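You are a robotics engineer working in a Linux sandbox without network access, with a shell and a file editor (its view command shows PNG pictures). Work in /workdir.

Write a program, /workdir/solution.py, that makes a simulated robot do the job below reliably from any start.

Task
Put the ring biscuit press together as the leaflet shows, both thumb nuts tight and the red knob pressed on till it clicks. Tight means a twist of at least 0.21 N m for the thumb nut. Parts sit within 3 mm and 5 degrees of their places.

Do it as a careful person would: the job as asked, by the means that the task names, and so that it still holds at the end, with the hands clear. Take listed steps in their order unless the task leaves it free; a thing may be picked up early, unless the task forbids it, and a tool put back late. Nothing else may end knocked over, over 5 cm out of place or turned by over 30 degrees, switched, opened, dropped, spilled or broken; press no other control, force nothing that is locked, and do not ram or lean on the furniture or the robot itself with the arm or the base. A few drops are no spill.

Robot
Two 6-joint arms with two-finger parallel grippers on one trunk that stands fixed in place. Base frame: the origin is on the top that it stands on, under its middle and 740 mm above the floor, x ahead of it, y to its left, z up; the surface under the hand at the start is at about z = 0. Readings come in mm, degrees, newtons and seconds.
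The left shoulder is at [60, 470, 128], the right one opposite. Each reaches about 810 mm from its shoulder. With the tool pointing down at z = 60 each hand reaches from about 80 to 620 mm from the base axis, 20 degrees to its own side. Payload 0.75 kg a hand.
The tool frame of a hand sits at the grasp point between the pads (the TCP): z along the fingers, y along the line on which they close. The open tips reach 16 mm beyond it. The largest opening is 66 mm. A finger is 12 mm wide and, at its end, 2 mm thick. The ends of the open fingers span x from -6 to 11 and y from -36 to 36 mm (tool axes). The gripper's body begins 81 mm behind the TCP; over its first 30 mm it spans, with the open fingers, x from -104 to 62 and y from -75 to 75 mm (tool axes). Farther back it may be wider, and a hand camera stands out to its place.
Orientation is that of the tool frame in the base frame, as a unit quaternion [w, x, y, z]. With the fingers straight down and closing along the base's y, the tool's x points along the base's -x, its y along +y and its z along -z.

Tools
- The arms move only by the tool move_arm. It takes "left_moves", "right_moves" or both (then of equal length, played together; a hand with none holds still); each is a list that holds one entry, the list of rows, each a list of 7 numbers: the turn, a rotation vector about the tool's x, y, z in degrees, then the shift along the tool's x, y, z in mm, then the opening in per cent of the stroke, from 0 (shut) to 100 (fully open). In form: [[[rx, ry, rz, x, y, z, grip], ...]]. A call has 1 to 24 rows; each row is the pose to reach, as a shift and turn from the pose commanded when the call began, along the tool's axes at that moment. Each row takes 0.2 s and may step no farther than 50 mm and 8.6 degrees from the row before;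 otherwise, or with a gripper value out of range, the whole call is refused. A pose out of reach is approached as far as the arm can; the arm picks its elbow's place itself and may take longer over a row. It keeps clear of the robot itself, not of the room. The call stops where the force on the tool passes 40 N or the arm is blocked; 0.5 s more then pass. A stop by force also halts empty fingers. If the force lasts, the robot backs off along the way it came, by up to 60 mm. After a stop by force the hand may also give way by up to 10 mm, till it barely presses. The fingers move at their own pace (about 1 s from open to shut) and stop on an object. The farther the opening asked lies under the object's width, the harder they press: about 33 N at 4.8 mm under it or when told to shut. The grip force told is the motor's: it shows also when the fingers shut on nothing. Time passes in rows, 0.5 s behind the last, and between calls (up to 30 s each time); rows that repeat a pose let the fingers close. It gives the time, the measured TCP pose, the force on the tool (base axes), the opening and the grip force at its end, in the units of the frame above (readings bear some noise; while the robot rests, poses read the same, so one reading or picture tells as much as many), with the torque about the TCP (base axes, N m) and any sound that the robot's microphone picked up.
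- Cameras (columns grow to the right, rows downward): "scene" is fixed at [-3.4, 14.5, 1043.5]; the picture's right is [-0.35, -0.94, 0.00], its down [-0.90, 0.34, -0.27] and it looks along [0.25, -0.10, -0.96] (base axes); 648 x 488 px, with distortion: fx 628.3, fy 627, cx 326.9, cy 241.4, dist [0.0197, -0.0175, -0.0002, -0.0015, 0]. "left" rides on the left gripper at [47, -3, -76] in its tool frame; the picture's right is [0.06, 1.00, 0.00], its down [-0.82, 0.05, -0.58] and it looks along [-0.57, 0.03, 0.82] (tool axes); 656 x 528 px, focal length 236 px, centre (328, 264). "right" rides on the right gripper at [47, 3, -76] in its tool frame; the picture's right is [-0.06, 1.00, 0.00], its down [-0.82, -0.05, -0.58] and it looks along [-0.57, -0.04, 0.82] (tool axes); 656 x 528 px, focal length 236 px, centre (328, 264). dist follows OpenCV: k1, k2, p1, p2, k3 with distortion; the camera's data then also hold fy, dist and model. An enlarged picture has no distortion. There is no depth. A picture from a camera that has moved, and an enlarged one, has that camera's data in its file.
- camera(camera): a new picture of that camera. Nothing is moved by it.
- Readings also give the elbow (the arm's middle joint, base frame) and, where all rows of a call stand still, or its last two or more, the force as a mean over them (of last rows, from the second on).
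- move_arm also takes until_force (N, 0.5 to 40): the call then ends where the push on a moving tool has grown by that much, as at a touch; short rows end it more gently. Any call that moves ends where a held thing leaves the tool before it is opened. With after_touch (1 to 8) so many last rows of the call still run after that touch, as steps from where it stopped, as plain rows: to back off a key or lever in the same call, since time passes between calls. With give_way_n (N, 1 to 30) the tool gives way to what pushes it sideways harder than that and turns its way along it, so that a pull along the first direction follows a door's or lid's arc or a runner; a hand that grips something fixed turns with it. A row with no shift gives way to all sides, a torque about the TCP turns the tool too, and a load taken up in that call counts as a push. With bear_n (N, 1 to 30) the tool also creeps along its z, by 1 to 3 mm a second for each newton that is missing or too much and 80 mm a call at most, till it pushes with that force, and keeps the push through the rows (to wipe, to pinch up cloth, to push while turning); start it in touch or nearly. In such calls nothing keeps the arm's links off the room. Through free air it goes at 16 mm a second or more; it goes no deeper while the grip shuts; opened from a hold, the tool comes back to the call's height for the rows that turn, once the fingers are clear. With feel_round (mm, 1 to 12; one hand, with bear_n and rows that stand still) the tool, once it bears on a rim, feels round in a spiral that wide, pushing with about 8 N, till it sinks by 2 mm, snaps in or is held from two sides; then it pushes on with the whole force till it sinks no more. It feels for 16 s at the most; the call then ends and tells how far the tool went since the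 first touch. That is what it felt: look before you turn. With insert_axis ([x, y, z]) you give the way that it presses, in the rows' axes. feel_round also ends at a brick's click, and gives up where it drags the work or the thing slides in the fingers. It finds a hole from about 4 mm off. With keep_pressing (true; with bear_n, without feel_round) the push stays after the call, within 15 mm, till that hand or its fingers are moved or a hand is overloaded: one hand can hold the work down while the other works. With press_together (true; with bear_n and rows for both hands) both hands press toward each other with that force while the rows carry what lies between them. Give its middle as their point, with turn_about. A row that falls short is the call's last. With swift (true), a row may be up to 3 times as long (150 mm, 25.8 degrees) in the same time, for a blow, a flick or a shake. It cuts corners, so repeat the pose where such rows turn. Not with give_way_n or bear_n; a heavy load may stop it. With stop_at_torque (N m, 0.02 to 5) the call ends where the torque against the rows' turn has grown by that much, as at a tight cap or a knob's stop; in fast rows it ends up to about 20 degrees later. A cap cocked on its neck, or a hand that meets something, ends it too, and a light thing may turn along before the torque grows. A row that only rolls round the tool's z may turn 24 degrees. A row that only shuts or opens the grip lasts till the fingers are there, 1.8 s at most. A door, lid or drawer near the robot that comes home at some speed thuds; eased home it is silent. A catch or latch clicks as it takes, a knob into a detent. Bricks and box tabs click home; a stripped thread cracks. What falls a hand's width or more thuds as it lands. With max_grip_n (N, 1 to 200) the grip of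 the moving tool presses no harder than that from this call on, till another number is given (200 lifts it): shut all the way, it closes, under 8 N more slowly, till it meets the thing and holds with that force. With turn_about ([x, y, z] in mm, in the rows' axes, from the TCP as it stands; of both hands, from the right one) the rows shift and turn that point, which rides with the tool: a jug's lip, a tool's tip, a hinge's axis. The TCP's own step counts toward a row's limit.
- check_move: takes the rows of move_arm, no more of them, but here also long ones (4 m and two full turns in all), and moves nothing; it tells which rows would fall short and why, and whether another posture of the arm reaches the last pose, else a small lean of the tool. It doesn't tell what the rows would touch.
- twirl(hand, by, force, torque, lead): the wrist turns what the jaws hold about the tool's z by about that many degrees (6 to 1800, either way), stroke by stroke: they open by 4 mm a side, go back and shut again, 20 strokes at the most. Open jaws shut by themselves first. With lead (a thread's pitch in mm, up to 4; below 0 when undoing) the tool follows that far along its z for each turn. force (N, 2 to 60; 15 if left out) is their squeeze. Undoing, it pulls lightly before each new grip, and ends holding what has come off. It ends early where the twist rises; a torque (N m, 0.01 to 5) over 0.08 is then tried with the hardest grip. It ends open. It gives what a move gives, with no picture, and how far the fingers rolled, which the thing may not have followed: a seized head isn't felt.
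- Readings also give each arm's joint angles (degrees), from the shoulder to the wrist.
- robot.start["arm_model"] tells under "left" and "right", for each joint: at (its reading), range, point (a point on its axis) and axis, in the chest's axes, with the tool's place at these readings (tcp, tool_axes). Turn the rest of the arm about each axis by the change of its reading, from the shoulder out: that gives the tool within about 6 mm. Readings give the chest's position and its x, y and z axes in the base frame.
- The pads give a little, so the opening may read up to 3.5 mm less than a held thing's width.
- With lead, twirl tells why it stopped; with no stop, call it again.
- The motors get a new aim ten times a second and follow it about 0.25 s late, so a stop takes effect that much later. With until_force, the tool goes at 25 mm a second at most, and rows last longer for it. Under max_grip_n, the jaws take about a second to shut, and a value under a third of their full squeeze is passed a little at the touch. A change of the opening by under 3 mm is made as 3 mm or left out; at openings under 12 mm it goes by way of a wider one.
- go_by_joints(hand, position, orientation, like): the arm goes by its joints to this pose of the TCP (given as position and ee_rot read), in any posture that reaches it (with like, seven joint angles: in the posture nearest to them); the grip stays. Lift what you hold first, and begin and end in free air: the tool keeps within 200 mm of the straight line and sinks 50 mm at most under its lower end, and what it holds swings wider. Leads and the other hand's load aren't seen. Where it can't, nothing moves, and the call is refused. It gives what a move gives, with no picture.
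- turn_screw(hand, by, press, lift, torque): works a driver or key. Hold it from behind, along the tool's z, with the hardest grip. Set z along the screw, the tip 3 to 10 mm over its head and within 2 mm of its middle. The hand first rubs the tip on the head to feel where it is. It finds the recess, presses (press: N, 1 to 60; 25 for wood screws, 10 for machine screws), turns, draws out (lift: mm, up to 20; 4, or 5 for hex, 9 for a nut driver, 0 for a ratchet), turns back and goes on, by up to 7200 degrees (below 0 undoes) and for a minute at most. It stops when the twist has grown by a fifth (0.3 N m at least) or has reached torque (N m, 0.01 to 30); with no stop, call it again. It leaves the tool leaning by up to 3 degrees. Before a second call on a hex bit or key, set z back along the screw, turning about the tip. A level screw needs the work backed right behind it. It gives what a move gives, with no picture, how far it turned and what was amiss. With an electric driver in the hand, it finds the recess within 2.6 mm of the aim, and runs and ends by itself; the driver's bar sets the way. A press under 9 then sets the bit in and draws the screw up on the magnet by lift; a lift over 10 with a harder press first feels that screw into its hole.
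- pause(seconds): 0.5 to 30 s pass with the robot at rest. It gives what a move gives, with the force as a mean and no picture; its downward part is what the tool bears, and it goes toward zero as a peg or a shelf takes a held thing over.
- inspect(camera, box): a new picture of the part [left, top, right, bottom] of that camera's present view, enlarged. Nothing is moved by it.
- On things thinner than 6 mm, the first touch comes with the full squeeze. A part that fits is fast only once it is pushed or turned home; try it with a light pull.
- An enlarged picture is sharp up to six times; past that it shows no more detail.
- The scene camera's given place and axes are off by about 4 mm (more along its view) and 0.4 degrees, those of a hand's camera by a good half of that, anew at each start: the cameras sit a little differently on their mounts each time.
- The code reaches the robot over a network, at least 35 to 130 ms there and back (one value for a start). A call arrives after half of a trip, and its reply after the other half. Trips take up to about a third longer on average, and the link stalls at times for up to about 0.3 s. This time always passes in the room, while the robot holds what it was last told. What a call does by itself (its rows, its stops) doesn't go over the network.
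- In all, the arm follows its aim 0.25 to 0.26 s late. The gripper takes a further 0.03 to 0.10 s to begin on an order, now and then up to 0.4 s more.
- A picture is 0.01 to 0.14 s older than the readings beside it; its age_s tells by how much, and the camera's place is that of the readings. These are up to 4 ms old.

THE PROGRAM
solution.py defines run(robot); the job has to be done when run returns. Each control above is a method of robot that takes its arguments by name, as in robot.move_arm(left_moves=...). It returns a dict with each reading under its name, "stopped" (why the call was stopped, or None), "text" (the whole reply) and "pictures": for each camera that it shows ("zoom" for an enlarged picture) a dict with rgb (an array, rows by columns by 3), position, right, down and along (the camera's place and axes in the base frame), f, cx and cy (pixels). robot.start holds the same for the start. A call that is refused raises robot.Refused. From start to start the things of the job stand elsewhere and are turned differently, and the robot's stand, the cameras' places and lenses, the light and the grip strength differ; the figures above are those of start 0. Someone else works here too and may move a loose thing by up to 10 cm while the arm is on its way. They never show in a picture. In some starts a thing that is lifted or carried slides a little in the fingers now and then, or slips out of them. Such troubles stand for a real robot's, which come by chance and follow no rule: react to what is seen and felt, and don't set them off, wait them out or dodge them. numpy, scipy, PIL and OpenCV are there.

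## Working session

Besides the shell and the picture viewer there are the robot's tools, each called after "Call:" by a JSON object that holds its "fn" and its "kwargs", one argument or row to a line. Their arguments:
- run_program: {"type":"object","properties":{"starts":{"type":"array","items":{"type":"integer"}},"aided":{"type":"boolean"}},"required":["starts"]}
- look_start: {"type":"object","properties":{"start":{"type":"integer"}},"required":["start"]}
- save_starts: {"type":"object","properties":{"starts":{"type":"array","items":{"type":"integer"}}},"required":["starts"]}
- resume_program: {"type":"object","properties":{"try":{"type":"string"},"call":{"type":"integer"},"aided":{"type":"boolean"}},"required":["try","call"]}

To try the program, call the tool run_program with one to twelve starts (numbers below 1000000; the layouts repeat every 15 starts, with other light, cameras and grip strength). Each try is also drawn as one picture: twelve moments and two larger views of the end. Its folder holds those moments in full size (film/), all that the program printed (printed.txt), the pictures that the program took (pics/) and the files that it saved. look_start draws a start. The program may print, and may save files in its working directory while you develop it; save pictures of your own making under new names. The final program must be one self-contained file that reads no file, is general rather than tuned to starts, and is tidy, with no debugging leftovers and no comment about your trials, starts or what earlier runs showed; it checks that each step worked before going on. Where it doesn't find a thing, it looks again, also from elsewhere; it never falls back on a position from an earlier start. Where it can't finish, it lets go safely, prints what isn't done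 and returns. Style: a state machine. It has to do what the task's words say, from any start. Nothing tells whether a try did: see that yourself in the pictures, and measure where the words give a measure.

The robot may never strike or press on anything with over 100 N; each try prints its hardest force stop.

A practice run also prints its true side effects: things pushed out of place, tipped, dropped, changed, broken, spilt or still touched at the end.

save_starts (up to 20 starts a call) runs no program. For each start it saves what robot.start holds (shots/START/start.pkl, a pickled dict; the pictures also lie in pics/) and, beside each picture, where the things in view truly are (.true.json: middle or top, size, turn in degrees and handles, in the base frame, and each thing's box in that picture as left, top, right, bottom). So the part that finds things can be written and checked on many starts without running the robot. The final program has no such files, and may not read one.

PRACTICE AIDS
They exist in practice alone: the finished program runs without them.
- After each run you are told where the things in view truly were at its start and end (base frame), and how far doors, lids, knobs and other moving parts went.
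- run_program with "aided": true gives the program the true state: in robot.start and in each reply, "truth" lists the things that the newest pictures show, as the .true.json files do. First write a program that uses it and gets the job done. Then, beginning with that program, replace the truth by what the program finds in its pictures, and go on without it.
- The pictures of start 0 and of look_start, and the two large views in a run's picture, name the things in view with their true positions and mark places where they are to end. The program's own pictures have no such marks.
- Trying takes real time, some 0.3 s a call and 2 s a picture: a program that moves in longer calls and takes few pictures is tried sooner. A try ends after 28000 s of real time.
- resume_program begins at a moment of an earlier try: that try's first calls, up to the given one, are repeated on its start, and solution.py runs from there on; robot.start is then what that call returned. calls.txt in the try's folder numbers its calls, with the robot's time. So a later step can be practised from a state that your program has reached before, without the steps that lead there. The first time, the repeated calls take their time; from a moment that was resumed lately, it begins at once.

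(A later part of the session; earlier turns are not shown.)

```bash
cd /workdir && cat src/g_arm.py src/i_rig.py src/y_dev.py exp/trace.py exp/mock.py exp/det.py exp/sv.py
```

```text
# ---------------------------------------------------------------- driving an arm

class Trouble(Exception):
    """A step did not go as planned."""


def quaternion_matrix(q):
    return Rotation.from_quat([q[1], q[2], q[3], q[0]]).as_matrix()


def camera_pose(picture):
    u, _, v = np.linalg.svd(np.array([picture['right'], picture['down'], picture['along']]).T)
    return Pose(u @ v, picture['position'])


class Arm:
    """One arm, moved by where the hand truly is. Each joint rests off its command by a sag and, against the way
    that it came, by its friction; both are learnt from the readings and added to the commands."""
    PLAY = np.array([0.12, 0.72, 0.5, 0.15, 0.3, 0.1])

    def __init__(self, rig, side, start):
        self.rig, self.side, self.shoulder = rig, side, SHOULDERS[side]
        self.model = ArmModel(self.shoulder)
        self.note(start)
        self.sent, self.opening, self.held = self.read, OPEN, None
        self.mount = self.told_mount = self.read.inv() @ camera_pose(start['pictures'][side])
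        self.pictures = 1
        self.lag = np.stack([np.zeros(6), self.PLAY], 1)
        self.lag_doubt = np.array([np.diag([0.4 ** 2, (0.3 * play) ** 2]) for play in self.PLAY])

    def note(self, reply):
        side = self.side
        self.read = Pose(quaternion_matrix(reply[side + '_ee_rot']), reply[side + '_position'])
        self.q, self.width = joints_for(self.shoulder, self.read), reply[side + '_grip_width']
        self.force, self.torque = np.array(reply[side + '_force']), np.array(reply[side + '_ft_torque'])

    def note_camera(self, camera):
        """The arm creeps at rest, so its newest reading is the place of its camera."""
        self.pictures += 1
        self.told_mount = self.told_mount.toward(self.read.inv() @ camera, 1 / self.pictures)
        self.q = joints_for(self.shoulder, camera @ self.told_mount.inv())

    @property
    def pose(self):
        return self.model.true(self.q)

    @property
    def load(self):
        return self.held.moved(self.pose)

    @property
    def holding(self):
        return self.held is not None and self.spans(self.held.kind)

    def spans(self, kind):
        """Whether the fingers are as far apart as a part is wide."""
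        return -4.5 < self.width - KINDS[kind].width < 2.5

    def send(self, commands, opening=None, **options):
        """Play commanded poses; tells why they stopped, if they did."""
        self.opening = self.opening if opening is None else opening
        before = Pose.join([self.sent, commands])[:-1]
        shifts, turns = before.gap(commands)
        counts = np.maximum(shifts / 49, turns / 8.4) // (3 if options.get('swift') else 1) + 1
        commands = Pose.join([before[i].toward(commands[i], np.arange(1, count + 1) / count)
                              for i, count in enumerate(counts)])
        for first in range(0, len(commands), 24):
            part = commands[first:first + 24]
            steps, grips = self.sent.inv() @ part, np.full(len(part), min(self.opening / OPEN, 1) * 100)
            rows = np.column_stack([rotvec(steps.R), steps.p, grips]).tolist()
            reply = self.rig.call('move_arm', **{self.side + '_moves': [rows]}, **options)
            self.sent = part[-1]
            if reply['stopped']:
                self.sent = self.read
                return reply['stopped']
        return None

    def commands(self, q):
        """The commands that take the joints through the readings q, and the ways that they go at the end."""
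        padded = np.vstack([self.q, self.q, q, q[-1]])
        ways = np.clip((padded[3:] - padded[:-3]) / 0.1, -1, 1)
        return chain(self.shoulder, q + self.lag[:, 0] + self.lag[:, 1] * ways)[0], ways[-1]

    def follow(self, rows, free=True, hold=1, opening=None, **options):
        """Go through true poses, one to a row. Only a move in free air teaches the joints' lag."""
        q, before = self.model.joints(rows), self.q
        commands, ways = self.commands(q)
        stopped = self.send(Pose.join([commands] + [commands[-1]] * hold), opening, **options)
        if free and not stopped:
            self.learn_lag(ways, norm(self.q - before))
        return stopped

    def learn_lag(self, ways, travel):
        behind = joints_for(self.shoulder, self.sent) - self.q
        self.lag_doubt[:, 0, 0] += 0.1 ** 2 + min(0.01 * travel, 0.3) ** 2
        for j in np.flatnonzero(np.abs(ways) > 0.9):
            slope = np.array([1, ways[j]])
            gain = self.lag_doubt[j] @ slope / (slope @ self.lag_doubt[j] @ slope + 0.1 ** 2)
            self.lag[j] += gain * np.clip(behind[j] - slope @ self.lag[j], -1, 1)
            self.lag_doubt[j] -= np.outer(gain, slope @ self.lag_doubt[j])

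    def travel(self, path, pace=32.0, **options):
        """Follow a finely stepped path at up to pace mm to the row, easing in and out."""
        shifts, turns = path[:-1].gap(path[1:])
        joints = np.abs(np.diff(joints_for(self.shoulder, path), axis=0)).max(1)
        effort = np.cumsum([0, *np.maximum.reduce([shifts / pace, turns / 6, joints / 8])])
        count = int(effort[-1]) + 1
        speeds = np.ones(count) if count < 4 else np.array([0.5, *np.ones(count - 1), 0.6, 0.25])
        places = np.interp(np.cumsum(speeds) / speeds.sum() * effort[-1], effort, np.arange(len(path)))
        rows = [path[i].toward(path[i + 1], place - i) for place in places for i in [min(int(place), len(path) - 2)]]
        return self.follow(Pose.join(rows), **options)

    def line(self, pose, pace=12.0, **options):
        return self.travel(straight(self.pose, pose), pace, **options)

    def settle(self, pose, within=1.0, tries=3):
        for _ in range(tries):
            if norm(self.pose(PAD) - pose(PAD)) < within:
                break
            self.line(pose)

    def grip(self, opening, **options):
        """Open or shut the fingers with the joints at ease."""
        return self.send(self.commands(self.q[None])[0], opening, **options)


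def straight(start, end):
    shift, turn = start.gap(end)
    return start.toward(end, np.linspace(0, 1, int(max(shift / 8, turn / 2)) + 2))


# ---------------------------------------------------------------- the robot and its cameras

class Balls:
    """Hides what lies behind a set of balls."""

    def __init__(self, centres, radii):
        self.centres, self.radii = centres, radii

    def blocks(self, points, eye):
        rays, offsets = points - eye, self.centres - eye
        along = unit(rays) @ offsets.T
        aside = np.sum(offsets ** 2, 1) - along ** 2
        return np.any((aside < self.radii ** 2) & (along > 0) & (along < norm(rays)[:, None]), 1)


def plain_view(picture, camera):
    return View(picture['rgb'], camera, picture['f'], (picture['cx'] - 0.5, picture['cy'] - 0.5))


def pieced(tiles):
    """One view from several enlarged parts of a camera's picture."""
    if len(tiles) == 1:
        return tiles[0]
    f, sizes = tiles[0].f, [np.array(tile.valid.shape[::-1]) for tile in tiles]
    centre = np.max([tile.centre * f / tile.f for tile in tiles], 0)
    size = tuple(np.max([(size - tile.centre) * f / tile.f + centre for tile, size in zip(tiles, sizes)], 0).astype(int))
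    rgb, valid = np.zeros(size[::-1] + (3,), np.uint8), np.zeros(size[::-1], np.uint8)
    for tile in tiles:
        warp = np.column_stack([np.eye(2) * f / tile.f, centre - tile.centre * f / tile.f])
        cv2.warpAffine(tile.rgb, warp, size, rgb, cv2.INTER_CUBIC, cv2.BORDER_TRANSPARENT)
        cv2.warpAffine(tile.valid, warp, size, valid, cv2.INTER_NEAREST, cv2.BORDER_TRANSPARENT)
    return View(rgb, tiles[0].camera, f, centre, valid=valid)


class Rig:
    """Both arms and the three cameras."""

    def __init__(self, robot):
        self.robot, self.firsts = robot, robot.start['pictures']
        self.arms = [Arm(self, side, robot.start) for side in SHOULDERS]
        self.scene_camera, self.sounds = camera_pose(self.firsts['scene']), ''
        for arm in self.arms:
            self.find_mount(arm)

    def other(self, arm):
        return self.arms[arm is self.arms[0]]

    def call(self, name, **arguments):
        try:
            reply = getattr(self.robot, name)(**arguments)
        except self.robot.Refused as refusal:
            raise Trouble('%s was refused: %s' % (name, refusal))
        if name != 'inspect':
            self.sounds += str(reply.get('heard') or '')
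            for arm in self.arms:
                arm.note(reply)
        return reply

    def find_mount(self, arm):
        """Correct the place of a hand's camera by where it sees the fingers."""
        view = plain_view(self.firsts[arm.side], arm.told_mount)
        fingers = [Body('finger', Pose(), finger(side, arm.width)) for side in (1, -1)]
        fit = refine([view], fingers, (), within(1.5, 0.3), PAD, spreads=(6, 4, 2.5, 1.5, 1, 1))
        if fit.score > 0.4:
            arm.mount = fit.motion.inv() @ arm.told_mount

    def camera(self, arm):
        return arm.pose @ arm.mount if arm else self.scene_camera

    def screens(self, viewer):
        """The parts of the arms that may hide something from a camera."""
        found = [body for body in FIXTURES if body.distance(self.camera(viewer).p) > 60]
        for arm in self.arms:
            own = arm is viewer
            found += [Body('finger', arm.pose, finger(side, arm.width, 1.0 if own else 2.5)) for side in (1, -1)]
            centres, radii, _ = arm_balls(arm.shoulder, Pose.join([arm.pose]), arm.width)
            first = -12 if own else len(finger_balls(0))
            found.append(Balls(np.vstack([centres[0, first:], arm.shoulder]), np.append(radii[first:] + 8, 95)))
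        return found

    def snap(self, arm, points=None, margin=0.0, grain=np.inf):
        """A picture from a hand's camera, or from the scene's for no arm, enlarged so that it just shows points.
        It is pieced together from several if one would have more than grain mm to the pixel."""
        name = arm.side if arm else 'scene'
        whole = plain_view(self.firsts[name], self.camera(arm))
        size = np.array(whole.valid.shape[::-1], float)
        low, high, share = np.zeros(2), size, 1.0
        if points is not None:
            around = (np.reshape(points, (-1, 1, 3)) + margin * np.vstack([np.eye(3), -np.eye(3)])).reshape(-1, 3)
            pixels = np.clip(whole.project(around), 0, size)
            low, high = pixels.min(0), pixels.max(0)
            share = min(((high - low) / size).max(), grain / whole.scale(around.mean(0)))
        span = size * np.clip(share, 1 / 6, 1)
        counts = np.maximum(np.ceil((high - low) / span - 0.1), 1)
        extent = np.minimum(span * (0.98 * counts + 0.02), size)
        first = np.clip((low + high - extent) / 2, 0, size - extent)
        steps = [np.linspace(*ends) for ends in zip(first, first + extent - span, counts.astype(int))]
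        tiles = [self.call('inspect', camera=name, box=[float(x) for x in (u, v, u + span[0], v + span[1])])
                 ['pictures']['zoom'] for u in steps[0] for v in steps[1]]
        if arm:
            arm.note_camera(camera_pose(tiles[0]))
        view = pieced([plain_view(tile, self.camera(arm)) for tile in tiles])
        view.screens = self.screens(arm)
        return view


def corners(body):
    low, high = body.shape.low, body.shape.high
    return body.pose([(x, y, z) for x in (low[0], high[0]) for y in (low[1], high[1]) for z in (low[2], high[2])])


# ---------------------------------------------------------------- DEV ONLY
import pickle, time, os, sys, traceback, functools, base64, zlib
np.set_printoptions(precision=2, suppress=True, linewidth=200)
DEV = dict(n=0, calls=0, clock=0.0, t0=time.time(), truth=None, state='')
NAMES = {'press stand': 'stand', 'catch dish': 'dish', 'wide yoke': 'yoke', 'die cup': 'cup', 'ring die': 'die', 'dough barrel': 'barrel', 'plunger': 'plunger',
         'spacer sleeve': 'sleeve', 'narrow bridge': 'bridge', 'thumb nut': 'nut', 'palm knob': 'knob', 'draining board': 'board', 'peg board': 'board', 'press leaflet': 'leaflet'}
def log(*a):
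    with open('log.txt', 'a') as f: print('[%d %.0fs %.0f]' % (DEV['calls'], DEV['clock'], time.time() - DEV['t0']), *a, file=f)
_call = Rig.call
def call(self, name, **kw):
    r = _call(self, name, **kw); DEV['calls'] += 1
    if 'clock' in r: DEV['clock'] = r['clock']
    if r.get('truth'): DEV['truth'] = r['truth']
    if name != 'inspect':
        with open('moves.txt', 'a') as f: print(DEV['calls'], DEV['state'], {k: v for k, v in kw.items() if 'moves' not in k}, [len(v[0]) for k, v in kw.items() if 'moves' in k], r['text'].replace('\n', ' | '), file=f)
        if r['stopped']: log('STOPPED', r['stopped'])
        for k in r:
            if 'sound' in k or 'heard' in k:
                if r[k]: log('SOUND', k, r[k])
    return r
Rig.call = call
_send = Arm.send
def send(self, commands, *a, **kw):
    q0, s0, t0 = self.q.copy(), joints_for(self.shoulder, self.sent), DEV['clock']
    s = _send(self, commands, *a, **kw)
    with open('ctl.pkl', 'ab') as f: pickle.dump(dict(side=self.side, q0=q0, s0=s0, rows=joints_for(self.shoulder, commands), q=self.q.copy(), F=self.force, T=self.torque, t0=t0, t=DEV['clock'], stopped=s, held=self.held and self.held.kind, state=DEV['state'], kw=kw, lag=self.lag.copy()), f)
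    return s
Arm.send = send
_follow = Arm.follow
def follow(self, rows, *a, **kw):
    s = _follow(self, rows, *a, **kw); T = rows[-1]
    log('   move', self.side[0], len(rows), 'to', T(PAD), 'err', self.pose(PAD) - T(PAD), rotvec(self.pose.R @ T.R.T), 'F', self.force, 'w %.1f' % self.width)
    return s
Arm.follow = follow
_snap = Rig.snap
def snap(self, arm, *a, **kw):
    DEV['truth'] = None
    v = _snap(self, arm, *a, **kw); DEV['n'] += 1; v.tag = DEV['n']; v.who = arm.side if arm else 'scene'
    T = DEV['truth']; T = T['things'] if isinstance(T, dict) else T or []
    for t in T: DEV.setdefault('known', {}).setdefault(NAMES.get(t['name']), []).append((DEV['calls'], t))
    return v
Rig.snap = snap
def overlay(view, bodies, others):
    im = (255 * (view.rgb[:, :, ::-1] / 255.) ** 0.75).astype(np.uint8).copy()
    for u in view.outline(bodies, others, step=7)[1]: cv2.circle(im, (int(u[0] * 16), int(u[1] * 16)), 14, (255, 0, 255), -1, cv2.LINE_AA, 4)
    return im
def bare(v):
    return dict(jpg=cv2.imencode('.png', v.rgb)[1], R=v.camera.R, p=v.camera.p, f=v.f, c=v.centre, screens=[(s.pose.R, s.pose.p, s.shape.hull.points) if isinstance(s, Body) else (s.centres, s.radii) for s in v.screens], tag=v.tag, who=v.who)
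_locate = locate
def locate(views, bodies, others=(), *a, **kw):
    f = _locate(views, bodies, others, *a, **kw)
    if not views or not hasattr(views[0], 'tag'): return f
    moved = [b.moved(f.motion) for b in bodies]; c = f.pivot if f.pivot is not None else bodies[0].middle
    name = 'f%03d_%s_%s' % (views[0].tag, DEV['state'], bodies[0].kind)
    log('  fit', name, [v.who for v in views], 'score %.2f n %d' % (f.score, f.count), 'shift', f.motion(c) - c, 'turn', rotvec(f.motion.R), 'sd', None if f.doubt is None else np.sqrt(np.diag(f.doubt)))
    T = [t for n, t in DEV.get('known', {}).get(bodies[0].kind, []) if n > DEV['calls'] - len(views) - 1]
    if T and bodies[0].kind != 'stand':
        t = min(T, key=lambda t: norm(t['centre'] - moved[0].middle)); log('      truth', t['centre'], 'tilt', t['tilt'], 'yaw', t['yaw'], 'mine-truth', moved[0].middle - t['centre'], 'tilt %.1f' % angle(moved[0].pose.axis, Z))
    cv2.imwrite(name + '.jpg', np.hstack([cv2.resize(overlay(v, moved, others), (656, 528)) if v.rgb.shape[0] != 528 else overlay(v, moved, others) for v in views]))
    pk = lambda B: [(b.kind, b.pose.R, b.pose.p) for b in B if b.kind in SHAPES]
    pickle.dump(dict(views=[bare(v) for v in views], bodies=pk(bodies), others=pk(others), a=a, kw=kw, motion=(f.motion.R, f.motion.p), score=f.score), open(name + '.pkl', 'wb'))
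    return f
_learn = ArmModel.learn
def learn(self, q, fit):
    T = fit.motion.inv() @ self.true(q)
    with open('model.pkl', 'ab') as f: pickle.dump((self.shoulder, q, T.R, T.p, fit.pivot, fit.doubt), f)
    _learn(self, q, fit)
ArmModel.learn = learn
def truth_body(t):
    k = NAMES[t['name']]; b = Body(k, Pose()); R = about(Z, t['yaw'] + (90 if k == 'leaflet' else 0))
    if k in ('stand', 'board', 'leaflet'): return b.at(Pose(R, [*t['centre'][:2], 0]))
    return b.at(Pose(R, np.array(t['centre']) - R @ b.centre))
class Saver(pickle.Pickler):
    def persistent_id(self, o):
        if o is DEV.get('robot'): return ('robot',)
        if isinstance(o, type) and o.__name__ in globals() and globals()[o.__name__] is o and o.__name__ != 'Rotation': return ('class', o.__name__)
        if isinstance(o, (Shape, Hull)):
            for k, s in SHAPES.items():
                if o is s: return ('shape', k)
class Loader(pickle.Unpickler):
    def persistent_load(self, i): return DEV['robot'] if i[0] == 'robot' else globals()[i[1]] if i[0] == 'class' else SHAPES[i[1]]
def traced(name):
    fn = getattr(Job, name)
    @functools.wraps(fn)
    def w(self, *a):
        DEV['state'] = name; log('STATE', name, self.step)
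        if name in CHECKPOINTS:
            with open('ck_%03d_%s.pkl' % (DEV['calls'], name), 'wb') as f: Saver(f).dump(self)
        r = fn(self, *a)
        if name == 'choose' and self.grip:
            g = self.grip; put = g.target @ g.in_hand.inv()
            log('  plan', self.part.kind, g.arm.side, 'cost %.1f fall %.0f' % (g.cost, g.fall), 'pad', g.in_hand.local(PAD), 'lean %.0f' % angle(g.in_hand.axis, -Z), 'pick q', joints_for(g.arm.shoulder, g.pick).round(), 'put q', joints_for(g.arm.shoulder, put).round(), 'at', g.target.p)
        if name in ('align', 'check_hold') and self.arm.held: log('  in hand: pad', self.arm.held.pose.local(PAD), 'axis', self.arm.held.pose.axis)
        if name in ('insert',): log('  height %.1f' % self.height())
        if name in ('verify',) and self.step in self.world.placed: log('  placed', self.world.stand.pose.local(self.part.pose.p), 'tilt %.1f' % angle(self.part.pose.axis, Z))
        return r
    setattr(Job, name, w)
CHECKPOINTS = ('choose', 'carry', 'screw', 'press')
import inspect as _i
for _n in STATES if 'STATES' in globals() else ('survey', 'choose', 'reach', 'grasp', 'check_hold', 'carry', 'align', 'insert', 'release', 'verify'): traced(_n)
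def run(robot):
    DEV['robot'] = robot
    try:
        if 'RESUME' in globals():
            job = Loader(open(RESUME, 'rb')).load(); DEV['calls'] = int(os.path.basename(RESUME).split('_')[1])
            job.survey = getattr(job, globals().get('RESUME_AT') or os.path.basename(RESUME)[:-4].split('_', 2)[2])
        else: job = Job(robot)
        job.run()
    except Exception:
        log(traceback.format_exc()); print(traceback.format_exc()[-600:])
    log('END cpu %.0f' % time.process_time())
# kinematic dry run: python exp/mock.py START...
import sys,os,pickle,json,time,glob
os.makedirs('/tmp/mock',exist_ok=True); os.chdir('/tmp/mock')
for f in glob.glob('*'): os.remove(f)
G={}
import types
mod=types.ModuleType('sol'); sys.modules['sol']=mod; G=mod.__dict__
exec(compile(open('/workdir/solution.py').read(),'/workdir/solution.py','exec'),G)
globals().update({k:G[k] for k in('np','Pose','rot','rotvec','Rotation','quaternion_matrix','camera_pose','KINDS','Fit','norm','joints_for','SHOULDERS')})
class Mock:
    class Refused(Exception): pass
    def __init__(s,n):
        s.start=pickle.load(open(f'/workdir/shots/{n}/start.pkl','rb'))
        T=[]
        for c in('scene','left','right'):
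            for t in json.load(open(f'/workdir/shots/{n}/pics/000_{c}.true.json'))['things']:
                if not any(t['centre']==u['centre'] for u in T): T.append(t)
        s.start['truth']=T; s.t=0; s.pics=0; s.n=n
        s.P={h:Pose(quaternion_matrix(s.start[h+'_ee_rot']),s.start[h+'_position']) for h in('left','right')}; s.w={h:66. for h in s.P}
        s.M={h:s.P[h].inv()@camera_pose(s.start['pictures'][h]) for h in s.P}
    def reply(s):
        r=dict(stopped=None,text='',clock=s.t)
        for h,P in s.P.items():
            q=Rotation.from_matrix(P.R).as_quat(); r.update({h+'_position':list(P.p),h+'_ee_rot':[q[3],*q[:3]],h+'_grip_width':s.w[h],h+'_force':[0,0,0],h+'_ft_torque':[0,0,0]})
        return r
    def move_arm(s,left_moves=None,right_moves=None,swift=False,**kw):
        for h,m in(('left',left_moves),('right',right_moves)):
            if not m: continue
            rows=m[0]; assert 1<=len(rows)<=24; last=Pose(); k=3 if swift else 1
            for r in rows:
                T=Pose(rot(r[:3]),r[3:6]); d,a=last.gap(T); last=T
                assert d<=50*k and a<=8.6*k,(d,a)
            s.P[h]=s.P[h]@last; w=rows[-1][6]*0.66
            s.w[h]=w if w>0 else KINDS[G['DEV']['job'].part.kind].width
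            s.t+=0.2*len(rows)+0.6
        return s.reply()
    def pause(s,seconds): s.t+=seconds; return s.reply()
    def inspect(s,camera,box):
        p=dict(s.start['pictures'][camera]); s.pics+=1
        if camera!='scene':
            C=s.P[camera]@s.M[camera]; p.update(position=C.p,right=C.R[:,0],down=C.R[:,1],along=C.R[:,2])
        return dict(pictures=dict(zoom=p))
fake=lambda views,bodies,*a,**k:Fit(Pose(),0.8,300,np.eye(6)*0.1,bodies[0].middle)
G['locate']=G['refine']=fake; G['Arm'].PLAY=np.full(6,1e-3)
_init=G['Job'].__init__
def init(self,r): G['DEV']['job']=self; _init(self,r)
G['Job'].__init__=init
if os.environ.get('MOCKX'): exec(open(os.environ['MOCKX']).read(),G)
for n in sys.argv[1:]:
    m=Mock(int(n)); t=time.time(); G['DEV'].update(calls=0); G['log']('START',n); G['run'](m); print('start',n,'sim %.0f pics %d cpu %.0f'%(m.t,m.pics,time.time()-t),'placed',len(G['DEV']['job'].world.placed))
import sys; sys.path.insert(0,'/workdir/exp')
from sv import *
ORDER=['stand','leaflet','board','board','knob','cup','yoke','bridge','dish','plunger','sleeve','sleeve','die','nut','nut','barrel']
sel=sys.argv[1:]
for d in DIRS:
    if sel and d[-2:] not in sel: continue
    V=[loadview(d,n) for n in ('scene','left_b','right_b')]; T=truth(d); w=World(); t0=time.process_time(); out=[]
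    for n,k in enumerate(ORDER):
        if n==1:
            for v in V[1:]:
                f=locate([v],[w.stand]+[b for b in w.others if b.kind=='board'],[],within(10,1),w.stand.middle)
                m=f.motion.inv(); v.camera=m@v.camera
                v.screens=[s.moved(m) if isinstance(s,Body) and s.kind=='finger' else s for s in v.screens]
        f=find(V if n>=1 else V[:1],k,w)
        vis=[t for t in T.get(k,[]) if any(not v.hidden(np.array([t['centre']]),[])[0] for v in V)]
        if f is None: out.append('%s:none%s'%(k,'!!' if vis else '')); continue
        t=min(T.get(k,[]),key=lambda t:norm(t['centre']-f.body.middle),default=None)
        e=norm((t['centre']-f.body.middle)[:2]) if t else -1; tl=angle(f.body.pose.axis,Z); tt=t.get('tilt',0) if t else 0
        if k in KINDS and KINDS[k].reversible: tl=min(tl,180-tl); tt=min(tt,180-tt)
        ok=e<27 and abs(tl-tt)<15
        if not ok or f.gain<1.8: out.append('%s%s q%.2f g%.1f %s e%.0f t%.0f/%.0f%s'%('' if ok else 'X-',k,f.quality,f.gain,'slr'[V.index(f.view)],e,tl,tt,'' if vis else ' hid'))
        if k=='stand': w.stand=f.body
        else: (w.loose if k in KINDS else w.others).append(f.body)
    print(d[-2:],'%.0fs'%(time.process_time()-t0),' | '.join(out),flush=True)
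    for v,name in zip(V,'slr'):
        im=v.rgb[:,:,::-1].copy()
        for b in w.bodies:
            for u in v.outline([b],[o for o in w.bodies if o is not b],4)[1]: cv2.circle(im,(int(u[0]),int(u[1])),2,(255,0,255),-1)
        cv2.imwrite('/tmp/det_%s_%s.jpg'%(name,d[-2:]),im)
import sys,glob,pickle,os
sys.path.insert(0,'/workdir/exp')
from off import *
DIRS=sorted(glob.glob('/workdir/runs/017_start*')+glob.glob('/workdir/runs/018_start*'))
def loadview(d,name):
    p=pickle.load(open(d+'/'+name+'.pkl','rb'))
    v=View(cv2.imdecode(p['jpg'],1),Pose(p['R'],p['p']),p['f'],p['c'],valid=cv2.imdecode(p['valid'],0))
    v.screens=[Body('finger',Pose(s[0],s[1]),Hull(s[2])) if len(s)==3 else Balls(*s) for s in p['screens']]
    v.screens.append(Balls(np.array(list(SHOULDERS.values())),np.array([95.,95.])))
    v.screens+=[b for b in FIXTURES if b.distance(v.camera.p)>60]
    return v
def truth(d): return pickle.load(open(d+'/truth.pkl','rb'))
```

```bash
cd /workdir && cat src/d_fit.py src/d_search.py
```

```text
# ---------------------------------------------------------------- pictures and edge fitting

EDGE, BINS = 0.09, 8


def bins_of(across, down):
    return np.round(np.arctan2(down, across) * (BINS / np.pi)) % BINS


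class View:
    """A pinhole picture; the camera pose's axes are the picture's right, down and viewing direction."""

    def __init__(self, rgb, camera, f, centre, screens=(), valid=None):
        self.rgb, self.camera, self.f, self.centre = rgb, camera, f, np.array(centre, float)
        self.screens = list(screens)
        self.valid = np.ones(rgb.shape[:2], np.uint8) if valid is None else valid

    @cached_property
    def tone(self):
        """The picture on a scale where dark and bright edges count alike."""
        return cv2.GaussianBlur(np.log(self.rgb.astype(np.float32) + 20), (0, 0), 0.7)

    @cached_property
    def maps(self):
        """How clear an edge there is at each pixel, for each direction of its normal; in five ever halved sizes."""
        gx, gy = (cv2.Sobel(self.tone, cv2.CV_32F, *order, scale=0.25) for order in ((1, 0), (0, 1)))
        xx, xy, yy = ((a * b) @ np.ones(3, np.float32) for a, b in ((gx, gx), (gx, gy), (gy, gy)))
        inner, maps = cv2.erode(self.valid, np.ones((5, 5), np.uint8)), []
        for c, s, _ in level(np.arange(BINS) * 180 / BINS).astype(np.float32):
            across = c * c * xx + 2 * c * s * xy + s * s * yy
            share = across / (xx + yy + 1e-9)
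            maps.append(across / (across + EDGE ** 2) * share * share * share * inner)
        sizes = [maps]
        for _ in range(4):
            sizes.append([cv2.dilate(each, np.ones((2, 2), np.uint8))[1::2, 1::2] for each in sizes[-1]])
        return [np.stack([cv2.GaussianBlur(each, (0, 0), 0.8) for each in maps]) for maps in sizes]

    @cached_property
    def paints(self):
        """How well each pixel fits each of the colours that things have."""
        red, green, blue = cv2.split(np.log(cv2.GaussianBlur(self.rgb, (0, 0), 1.0) + np.float32(8)))
        warm, cool = red - green, blue - green
        tint = np.hypot(warm - 0.02, cool + 0.06)
        ridge = cv2.morphologyEx(green + red, cv2.MORPH_TOPHAT, np.ones((7, 7), np.uint8))
        shine = cv2.dilate(ramp(ridge, 0.25, 0.6) * ramp(tint, 0.6, 0.4), np.ones((5, 5), np.uint8))
        ink = cv2.morphologyEx(green, cv2.MORPH_BLACKHAT, np.ones((9, 9), np.uint8))
        ink = cv2.blur(ramp(ink, 0.1, 0.3) * ramp(tint, 0.3, 0.2) * ramp(green + ink, 4.2, 4.5), (41, 41))
        return {'print': ramp(ink, 0.01, 0.05) * ramp(tint, 0.3, 0.2),
                'green': ramp(-warm - cool, 0.3, 0.45) * ramp(-warm, 0.08, 0.18), 'red': ramp(warm, 0.5, 0.7),
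                'brass': ramp(cool, -0.54, -0.68) * ramp(np.abs(warm - 0.2), 0.45, 0.35),
                'blue': ramp(cool - warm, 0.2, 0.35) * ramp(cool, -0.05, 0.05),
                'steel': np.maximum(shine, ramp(tint, 0.33, 0.23) * ramp(green, 3.9, 4.2)),
                'white': ramp(tint, 0.24, 0.14) * ramp(green, 4.15, 4.45),
                'black': ramp(tint, 0.35, 0.22) * ramp(green, 4.4, 4.1)}

    def cast(self, poses, points):
        """Columns and rows of the same points at each of many poses."""
        lens = np.array([[self.f, 0, self.centre[0]], [0, self.f, self.centre[1]], [0, 0, 1]]) @ self.camera.R.T
        maps = lens @ np.concatenate([poses.R, (poses.p - self.camera.p)[..., None]], -1)
        ends = np.column_stack([points, np.ones(len(points))]).T
        u, v, depth = (maps.reshape(-1, 4).astype(np.float32) @ ends.astype(np.float32)).reshape(
            len(poses), 3, -1).swapaxes(0, 1)
        depth = np.maximum(depth, 1)
        return u / depth, v / depth

    @cached_property
    def open(self):
        """Which pixels show the table top, or what stands on it, and no part of the robot."""
        rows, columns = np.mgrid[4:self.valid.shape[0] + 4:8, 4:self.valid.shape[1] + 4:8]
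        points = self.reach(np.column_stack([columns.ravel(), rows.ravel()]), 20)
        seen = ~np.logical_or.reduce([screen.blocks(points, self.camera.p) for screen in self.screens])
        return cv2.resize(seen.reshape(rows.shape).astype(np.float32), self.valid.shape[::-1]) * self.valid

    def paint(self, name, bodies):
        """How well each pixel fits a colour, but for those that known parts account for."""
        paint = self.paints[name] * self.open
        for body in bodies:
            for solid in body.shape.solids if body.kind in KINDS or body.kind == 'stand' else ():
                points = body.pose(solid.rims(1.5))
                if self.camera.local(points)[:, 2].min() > 20:
                    cv2.fillConvexPoly(paint, cv2.convexHull(np.int32(self.project(points))), 0.1)
        return paint

    def response(self, u, v, bins, blur):
        """How clear an edge there is within about blur pixels of each point, for a bin of its normal's direction."""
        halvings = int(np.clip(np.round(np.log2(blur)), 0, 4))
        maps = self.maps[halvings]
        u, v = (u + 0.5) / 2 ** halvings - 0.5, (v + 0.5) / 2 ** halvings - 0.5
        u[(v < 0) | (v > maps.shape[1] - 1)] = -9
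        v += bins * maps.shape[1]
        return cv2.remap(maps.reshape(-1, maps.shape[2]), u, v, cv2.INTER_NEAREST, borderValue=0.25)

    def project(self, points):
        local = self.camera.local(points)
        return self.centre + self.f * local[..., :2] / np.maximum(local[..., 2:], 1e-3)

    def reach(self, pixels, height):
        """Where the lines of sight through pixels come down to a height."""
        rays = np.column_stack([(pixels - self.centre) / self.f, np.ones(len(pixels))]) @ self.camera.R.T
        return self.camera.p + rays * (self.camera.p[2] - height) / np.maximum(-rays[:, 2:], 1e-3)

    def hidden(self, points, bodies):
        """Which points lie behind one of the bodies or the arms."""
        return np.logical_or.reduce([body.blocks(points, self.camera.p) for body in [*bodies, *self.screens]]
                                    + [~self.inside(self.project(points))])

    def inside(self, pixels, margin=2):
        size = np.array(self.valid.shape[::-1])
        within = np.all((pixels >= margin) & (pixels < size - 1 - margin), -1)
        index = np.clip(pixels, 0, size - 1).astype(int)
        return within & (self.valid[index[..., 1], index[..., 0]] > 0)

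    def scale(self, point):
        """Millimetres to the pixel at a point."""
        return max(self.camera.local(point)[2], 20.0) / self.f

    def aimed(self, point, grain, size):
        """The same picture from a camera turned straight at a point, with grain mm to the pixel there."""
        camera = self.camera.turned(swing(self.camera.axis, point - self.camera.p), self.camera.p)
        f, centre = norm(point - camera.p) / grain, (size - 1) / 2
        source = np.array([[self.f, 0, self.centre[0]], [0, self.f, self.centre[1]], [0, 0, 1]])
        target = np.array([[f, 0, centre], [0, f, centre], [0, 0, 1]])
        warp = target @ camera.R.T @ self.camera.R @ np.linalg.inv(source)
        shrink = grain / self.scale(point)
        rgb = cv2.GaussianBlur(self.rgb, (0, 0), 0.4 * shrink) if shrink > 1.3 else self.rgb
        rgb = cv2.warpPerspective(rgb, warp, (size, size), borderMode=cv2.BORDER_REPLICATE)
        valid = cv2.warpPerspective(self.valid, warp, (size, size), flags=cv2.INTER_NEAREST)
        return View(rgb, camera, f, (centre, centre), self.screens, valid)

    def outline(self, bodies, others=(), step=5.0):
        """Visible edge points of bodies: their places, pixels and normals in the picture."""
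        eye, found = self.camera.p, []
        for body in bodies:
            spacing = max(step * self.scale(body.middle), 0.5)
            points, tangents, outs = body.shape.edges(body.pose.local(eye), spacing)
            found.append((body.pose(points), tangents @ body.pose.R.T, outs @ body.pose.R.T))
        points, tangents, outs = [np.concatenate(part) for part in zip(*found)]
        keep = self.inside(self.project(points)) & (self.camera.local(points)[:, 2] > 10)
        points, tangents, lifted = points[keep], tangents[keep], (points + 0.25 * outs)[keep]
        for body in [*bodies, *others, *self.screens]:
            keep = ~body.blocks(lifted, eye)
            points, tangents, lifted = points[keep], tangents[keep], lifted[keep]
        pixels = self.project(points)
        along = unit(self.project(points + 0.05 * tangents) - pixels)
        return points, pixels, np.stack([-along[:, 1], along[:, 0]], 1)

    def slopes(self, points, normals, pivot):
        """How far edge points move along their normals in the picture with a shift and a turn about a pivot."""
        local = self.camera.local(points)
        slope = np.column_stack([normals, -np.sum(normals * local[:, :2], 1) / local[:, 2]])
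        pull = (slope * self.f / local[:, 2:]) @ self.camera.R.T
        return np.hstack([pull, np.radians(np.cross(points - pivot, pull))])

    def contrast(self, pixels, normals, reach):
        """Edge strength along each normal, at offsets -reach ... reach pixels."""
        offsets = np.arange(-reach - 1, reach + 2, dtype=float)
        line = pixels[:, None] + normals[:, None] * offsets[None, :, None]
        along = np.stack([normals[:, 1], -normals[:, 0]], 1)[:, None]
        tone = sum(cv2.remap(self.tone, (line + along * t).astype(np.float32), None, cv2.INTER_LINEAR,
                             borderMode=cv2.BORDER_REPLICATE) for t in (-1.5, 0, 1.5)) / 3
        return np.linalg.norm(tone[:, 2:] - tone[:, :-2], axis=2) * self.inside(line[:, 1:-1], 1)

    def match(self, pixels, normals, spread):
        """For each edge point the offset to the likeliest edge in the picture, and how clear that edge is."""
        reach = int(np.ceil(2.2 * spread)) + 2
        strength = self.contrast(pixels, normals, reach)
        before, here, after = strength[:, :-2], strength[:, 1:-1], strength[:, 2:]
        peak = (here >= before) & (here > after)
        offsets = np.arange(1 - reach, reach) + 0.5 * (after - before) / np.maximum(2 * here - before - after, 1e-6)
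        clear = np.where(peak, here ** 2 / (here ** 2 + EDGE ** 2), 0)
        best = np.argmax(clear * np.exp(-0.5 * (np.where(peak, offsets, 0) / spread) ** 2), 1)
        rows = np.arange(len(pixels))
        return np.where(peak[rows, best], offsets[rows, best], 0), clear[rows, best]


class Fit:
    """A rigid motion that lays bodies on their edges in pictures. The score is the share of edge points that agree;
    doubt is the covariance of the shift (mm) and turn (degrees) at the pivot."""

    def __init__(self, motion=Pose(), score=0.0, count=0, doubt=None, pivot=None):
        self.motion, self.score, self.count, self.doubt, self.pivot = motion, score, count, doubt, pivot


def within(shift, turn):
    """The covariance of a pose that may be off by a shift and a turn, each one number or along the base's axes."""
    return np.diag(np.concatenate([np.broadcast_to(shift, 3), np.broadcast_to(turn, 3)]) ** 2.0)


def motion_of(change, pivot):
    return Pose().turned(rot(change[..., 3:]), pivot).shifted(change[..., :3])


def change_of(motion, pivot):
    return np.concatenate([motion(pivot) - pivot, rotvec(motion.R)])


def refine(views, bodies, others, doubt, pivot, motion=Pose(), spreads=(3, 2, 1.5, 1, 1)):
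    """Refine the common pose of bodies, beginning at a motion; spreads are the search widths in pixels."""
    prior, fit = np.linalg.inv(doubt), Fit()
    for spread in spreads:
        moved, centre, seen = [body.moved(motion) for body in bodies], motion(pivot), []
        for view in views:
            points, pixels, normals = view.outline(moved, others)
            if len(points):
                seen.append((view.slopes(points, normals, centre), *view.match(pixels, normals, spread)))
        if sum(len(part[1]) for part in seen) < 12:
            return Fit()
        slopes, offsets, clear = [np.concatenate(part) for part in zip(*seen)]
        so_far, change = change_of(motion, pivot), np.zeros(6)
        for _ in range(4):
            weights = clear / (1 + ((offsets - slopes @ change) / (0.6 * spread)) ** 2) ** 2 / (2 + 2 * spread ** 2)
            normal = (slopes.T * weights) @ slopes + prior
            change = np.linalg.solve(normal, slopes.T @ (weights * offsets) - prior @ so_far)
        motion = motion_of(change, centre) @ motion
        agree = clear * np.exp(-0.5 * ((offsets - slopes @ change) / 0.9) ** 2)
        fit = Fit(motion, float(agree.mean()), len(agree), np.linalg.inv(normal), pivot)
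    return fit


def locate(views, bodies, others, doubt, pivot=None):
    """Fit bodies whose pose is in doubt: a swarm of poses is bred on ever finer edge maps, and its best are refined."""
    pivot = bodies[0].middle if pivot is None else pivot
    outlines = [(view, *view.outline(bodies, others)) for view in views]
    count = sum(len(points) for _, points, _, _ in outlines)
    if count < 12:
        return Fit()
    slopes = np.vstack([view.slopes(points, normals, pivot) for view, points, _, normals in outlines])
    metric, prior, skip = slopes.T @ slopes / count, np.linalg.inv(doubt), count // 200 + 1
    random, swarm = np.random.default_rng(0), np.zeros((1, 6))
    blur = np.sqrt(np.trace(metric @ doubt))
    jitter = 1.5 * doubt
    for blur in np.geomspace(np.clip(blur / 2.5, 1.5, 16), 1.2, 6):
        young = swarm[random.integers(len(swarm), size=1200)]
        swarm = np.vstack([swarm, young + random.normal(size=young.shape) @ np.linalg.cholesky(jitter).T])
        motions = motion_of(swarm, pivot)
        scores = sum(view.response(*view.cast(motions, points[::skip]), bins_of(*normals[::skip].T), blur).sum(1)
                     for view, points, _, normals in outlines) * skip / count
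        swarm = swarm[np.argsort(0.004 * np.sum(swarm @ prior * swarm, 1) - scores)[:40]]
        jitter = np.linalg.inv(2 * prior + 2 * metric / blur ** 2)
    starts = [np.zeros(6)]
    for change in swarm:
        if all((change - start) @ metric @ (change - start) > 2 for start in starts) and len(starts) < 4:
            starts.append(change)
    fits = [refine(views, bodies, others, doubt, pivot, motion_of(start, pivot)) for start in starts]
    return max(fits, key=lambda fit: fit.score * fit.count / (fit.count + 20))


# ---------------------------------------------------------------- finding things

PAINTS = {'stand': 'green', 'leaflet': 'print', 'board': 'blue', 'knob': 'red', 'cup': 'brass', 'yoke': 'white',
          'bridge': 'green', 'dish': 'white', 'plunger': 'white', 'sleeve': 'black', 'die': 'black', 'nut': 'brass',
          'barrel': 'steel'}
PAINTED_UP_TO = {'stand': 19, 'plunger': 15}
TABLE_LOW, TABLE_HIGH = np.array([-10, -600]), np.array([760, 640])


def evenly(rows, count):
    return rows[np.linspace(0, len(rows) - 1, count).astype(int)]


def mean_at(paint, u, v):
    return cv2.remap(paint, u, v, cv2.INTER_NEAREST, borderValue=0.2).mean(1)


class Sketch:
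    """The points by which a thing is known: within its coloured part, on its edges and just outside its outline.
    The barrel mirrors what is round it, so it is known by its bright rim."""

    def __init__(self, kind):
        self.kind, self.body = kind, Body(kind, Pose())
        self.turned = kind in KINDS and not KINDS[kind].plate
        shape, self.top = self.body.shape, PAINTED_UP_TO.get(kind, np.inf)
        points = np.random.default_rng(0).uniform(shape.low, shape.high, (20000, 3))
        points = points[shape.distance(points) < -0.6]
        self.weight, self.inner = points.mean(0), points[points[:, 2] < self.top][:28]
        if kind == 'barrel':
            self.inner[:20] = 19.1 * level(np.arange(20) * 18) + 87.5 * Z
        rims = np.vstack([shape.edges(eye, self.body.radius / 4)[0] for eye in 900 * unit([[1, 1, 1], [-1, -1, -1]])])
        self.rims = rims[np.unique(np.argmax(rims @ unit(np.random.default_rng(0).normal(size=(120, 3))).T, 0))]

    @lru_cache(None)
    def seen_from(self, polar, azimuth):
        """Edge points, points a step along the edge from them and points outside; and the edges' length in radii."""
        shape = self.body.shape
        eye = self.body.centre + about(Z, azimuth) @ about(Y, polar) @ Z * max(400, 3 * self.body.radius)
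        points, tangents, outs = shape.edges(eye, self.body.radius / 20)
        shown = np.flatnonzero(~shape.blocks(points + 0.25 * outs, eye - points))
        outer = (points + outs * (3 + self.body.radius / 25))[points[:, 2] <= self.top]
        outer = outer[~shape.blocks(np.tile(eye, (len(outer), 1)), 2 * (outer - eye))]
        chosen = evenly(shown, 64)
        return np.vstack([points[chosen], (points + 0.3 * tangents)[chosen], evenly(outer, 24)]), len(shown) / 20

    def marks(self, view, poses):
        """Columns and rows of those points for each pose, and the edges' lengths."""
        eyes = poses.inv()(view.camera.p) - self.body.centre
        azimuths, step = heading(eyes), 6 if self.turned else 15
        if self.turned:
            poses, azimuths = poses @ Pose(about(Z, azimuths)), 0 * azimuths
        keys = angle(eyes, Z) // step * 1000 + (azimuths + 7.5) % 360 // 15
        u, v = np.zeros((2, len(poses), 152), np.float32)
        lengths = np.zeros(len(poses))
        for key in np.unique(keys):
            alike = keys == key
            points, lengths[alike] = self.seen_from((key // 1000 + 0.5) * step, key % 1000 * 15)
            u[alike], v[alike] = view.cast(poses[alike], points)
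        return u, v, lengths

    def likeness(self, view, paint, poses, blur):
        """How well each pose fits a picture, with blur mm of leeway at the edges."""
        u, v, lengths = self.marks(view, poses)
        bins = bins_of(v[:, :64] - v[:, 64:128], u[:, 64:128] - u[:, :64])
        edges = view.response(u[:, :64], v[:, :64], bins, blur / view.scale(np.median(poses.p, 0))).mean(1)
        colour = mean_at(paint, *view.cast(poses, self.inner)) - 0.7 * mean_at(paint, u[:, 128:], v[:, 128:])
        return (edges - 0.15) * (lengths / 10) ** 0.3 + colour * 0.5

    def rotations(self, random, count):
        """Ways in which the thing may stand or lie. The leaflet faces the robot."""
        tilts, span = np.zeros(count), 50 if self.kind == 'leaflet' else 180
        if self.turned:
            tilts = random.choice([0, 180, 90], count, p=[0.7, 0.1, 0.2])
            tilts = np.where(random.random(count) < 0.5, tilts, random.uniform(0, 125, count))
        roll = random.choice([0, 0, 0, 90], count) * (self.kind == 'bridge')
        return about(Z, random.uniform(-span, span, count)) @ about(Y, tilts) @ about(X, roll)

    def rested(self, poses, world):
        """The poses raised or lowered till the thing lies on what is under it, and how likely it is to stay so."""
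        rims = (poses.R.reshape(-1, 3) @ self.rims.T).reshape(len(poses), 3, -1) + poses.p[..., None]
        gaps = rims[:, 2] - (world.ground(rims[:, 0], rims[:, 1]) if self.kind in KINDS else 0)
        lowest = gaps.min(1, keepdims=True)
        touching = gaps < lowest + 2.5
        for leaflet in [body for body in world.others if body.kind == 'leaflet']:
            near = leaflet.distance(poses.p) < 2 * self.body.radius
            touching[near] |= np.abs(leaflet.distance(rims[near].swapaxes(1, 2) - lowest[near, None] * Z)) < 9
        levers = rims[:, :2] - poses(self.weight)[:, :2, None]
        overhang = np.max([np.where(touching, way[0] * levers[:, 0] + way[1] * levers[:, 1], 99).min(1)
                           for way in level(TURNS[::3])], 0)
        upright = np.abs(poses.axis[:, 2]) if self.kind in ('barrel', 'sleeve') else poses.axis[:, 2]
        return poses.shifted(-lowest * Z), 0.55 + 0.35 * ramp(overhang, 16, 1) + 0.1 * ramp(upright, 0.97, 0.995)


sketch_of = lru_cache(None)(Sketch)


class Find:
    """A thing as fitted in a picture. quality tells how well it fits there; gain also counts how much it explains,
    and how likely it is to lie so."""

    def __init__(self, view, body, world, fit):
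        self.body = body = body.moved(fit.motion)
        self.view, sketch, poses = view, sketch_of(body.kind), Pose.join([body.pose])
        seen = sketch.inner[~view.hidden(body.pose(sketch.inner), world.bodies)]
        self.quality = self.gain = 0.0
        if len(seen) > 4 and fit.count:
            paint, (u, v, lengths) = view.paint(PAINTS[body.kind], world.bodies), sketch.marks(view, poses)
            shown = fit.count * max(5 * view.scale(body.middle), 0.5) / (lengths[0] * body.radius)
            inside, outside = mean_at(paint, *view.cast(poses, seen))[0], mean_at(paint, u[:, 128:], v[:, 128:])[0]
            self.quality = fit.score * ramp(inside, 0.1, 0.7) * (1 - 0.8 * outside * (body.kind != 'barrel'))
            self.quality *= fit.count / (fit.count + 6) * ramp(shown, 0, 0.7) ** 0.5
            chance = (0.28 if body.kind in KINDS else 0.15) * ramp(shown, 0, 0.7)
            self.gain = (self.quality * sketch.rested(poses, world)[1][0] - chance) * fit.count ** 0.4


def seeds_of(view, contrast, kind, others, near, reach, random):
    """Lines of sight, each 1 mm down, to pixels that stand out by a thing's colour."""
    weights = np.maximum(contrast[::2, ::2], 0).ravel().astype(float) ** 3 + 1e-9
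    rows, columns = np.divmod(random.choice(len(weights), 12000, p=weights / weights.sum()), contrast[0, ::2].size)
    points = view.reach(2.0 * np.column_stack([columns, rows]), 20)
    rays = (points - view.camera.p) / (view.camera.p[2] - 20)
    keep = np.all((points[:, :2] > TABLE_LOW) & (points[:, :2] < TABLE_HIGH), 1) & (contrast[2 * rows, 2 * columns] > 0.1)
    keep &= view.camera.local(points)[:, 2] < 2.2 * view.f
    if near is not None:
        keep &= norm(np.cross(unit(rays), near - view.camera.p)) < reach + Body(kind, Pose()).radius
    lifted = points - rays * (75 if kind == 'barrel' else 0) * (random.random((len(rays), 1)) < 0.5)
    return rays[keep][~view.hidden(lifted[keep], others)]


def leaders(order, places, axes):
    """The first few in an order that differ in place or axis, at most five for one place."""
    chosen, crowd = [], np.zeros(len(places))
    while len(order) and len(chosen) < 36:
        chosen.append(order[0])
        near = norm(places[order] - places[order[0]]) < 1
        crowd[order[near]] += 1
        order = order[~(near & (norm(axes[order] - axes[order[0]]) < 1)) & (crowd[order] < 5)]
    return np.array(chosen)


def clash(body, other):
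    """Whether one body lies deep in another."""
    if norm(body.middle - other.middle) > body.radius + other.radius or other.kind in ('board', 'peg'):
        return False
    sketch = sketch_of(body.kind)
    return np.mean(other.distance(body.pose(sketch.inner)) < 0.5) > 0.2 \
        or other.distance(body.pose(sketch.rims)).min() < -4 - other.radius / 25


def candidates(view, kind, world, near, reach):
    """Poses of a thing that fit a picture: a swarm is sown on pixels of its colour and bred."""
    sketch, random, count = sketch_of(kind), np.random.default_rng(0), 24000
    paint = view.paint(PAINTS[kind], world.bodies)
    span = int(2 * sketch.body.radius / view.scale(300 * X if near is None else near)) | 1
    contrast = paint - 0.8 * cv2.blur(paint, (span, span)) * (kind in KINDS)
    rays = seeds_of(view, contrast, kind, world.bodies, near, reach, random)
    if len(rays) < 5:
        return []
    rays, R = rays[random.integers(len(rays), size=count)], sketch.rotations(random, count)
    marks = apply(R, sketch.inner[random.integers(len(sketch.inner), size=count)])
    heights = marks[:, 2] - (R[:, 2] @ sketch.rims.T).min(1) + 4
    swarm = Pose(R, view.camera.p + rays * (view.camera.p[2] - heights)[:, None] - marks)
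    swarm = swarm[np.argsort(0.3 * random.random(count) - mean_at(contrast, *view.cast(swarm, sketch.inner)))[:7000]]
    for blur in np.geomspace(3 + sketch.body.radius / 15, max(0.8, 1.4 * view.scale(np.median(swarm.p, 0))), 7):
        swarm, odds = sketch.rested(swarm, world)
        middles = swarm(sketch.body.centre)
        scores = sketch.likeness(view, paint, swarm, blur) + 0.5 * odds
        scores -= 0 if near is None else norm(middles - near) > reach
        best = leaders(np.argsort(-scores)[:3000], middles / (8 + sketch.body.radius / 3), swarm.axis / 0.35)
        elders, parents = swarm[best], best[(len(best) * random.random(1800) ** 2).astype(int)]
        sizes = blur * random.choice([0.4, 1, 2], (len(parents), 1))
        turns = random.normal(size=(len(parents), 3)) * np.degrees(sizes / sketch.body.radius)
        turns[:, :2] *= (random.random((len(parents), 1)) < 0.6) * (1 if sketch.turned else 0.3 * (kind in KINDS))
        young = swarm[parents].turned(rot(turns), middles[parents])
        swarm = Pose.join([elders, young.shifted(random.normal(size=turns.shape) * sizes * 0.6)])
    bodies, others = (Body(kind, elders[i]) for i in range(len(elders))), world.bodies + FIXTURES * (kind in KINDS)
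    return list(islice((body for body in bodies if not any(clash(body, other) for other in others)), 7))


def weigh(views, body, world, doubt, first=None):
    """Fit a body in each picture, or in each but that of a first Find. Gives the best Find, with the gain of all."""
    finds = [first if first and view is first.view else Find(view, body, world, locate([view], [body], world.bodies, doubt))
             for view in views]
    best, total = max(finds, key=lambda each: each.gain), sum(each.gain for each in finds)
    best.gain = total * 0.4 ** sum(ghost.kind == body.kind and norm(ghost.middle - body.middle) < 25
                                   for ghost in world.ghosts)
    return best


def find(views, kind, world, near=None, reach=np.inf):
    """Search pictures for a thing that the world doesn't hold yet, within reach of a point. What is found in one
    picture is tried in the others. Gives a Find, or None."""
    doubt, finds = within((4, 4, 3), 5 if kind in KINDS else (0.4, 0.4, 3)), []
    for view in views:
        fits = [(body, refine([view], [body], world.bodies, doubt, body.middle, spreads=(2.5, 1.5, 1)))
                for body in candidates(view, kind, world, near, reach)]
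        found = sorted((Find(view, body, world, fit) for body, fit in fits), key=lambda each: -each.gain)
        for first in found[:3]:
            if first.gain > 0 and not any(alike(first.body, each.body) for each in finds):
                finds.append(weigh(views, first.body, world, doubt, first))
    return max((each for each in finds if each.gain > 0), key=lambda each: each.gain, default=None)


def alike(body, other):
    return norm(body.middle - other.middle) < 6 and angle(body.pose.axis, other.pose.axis) < 8
```

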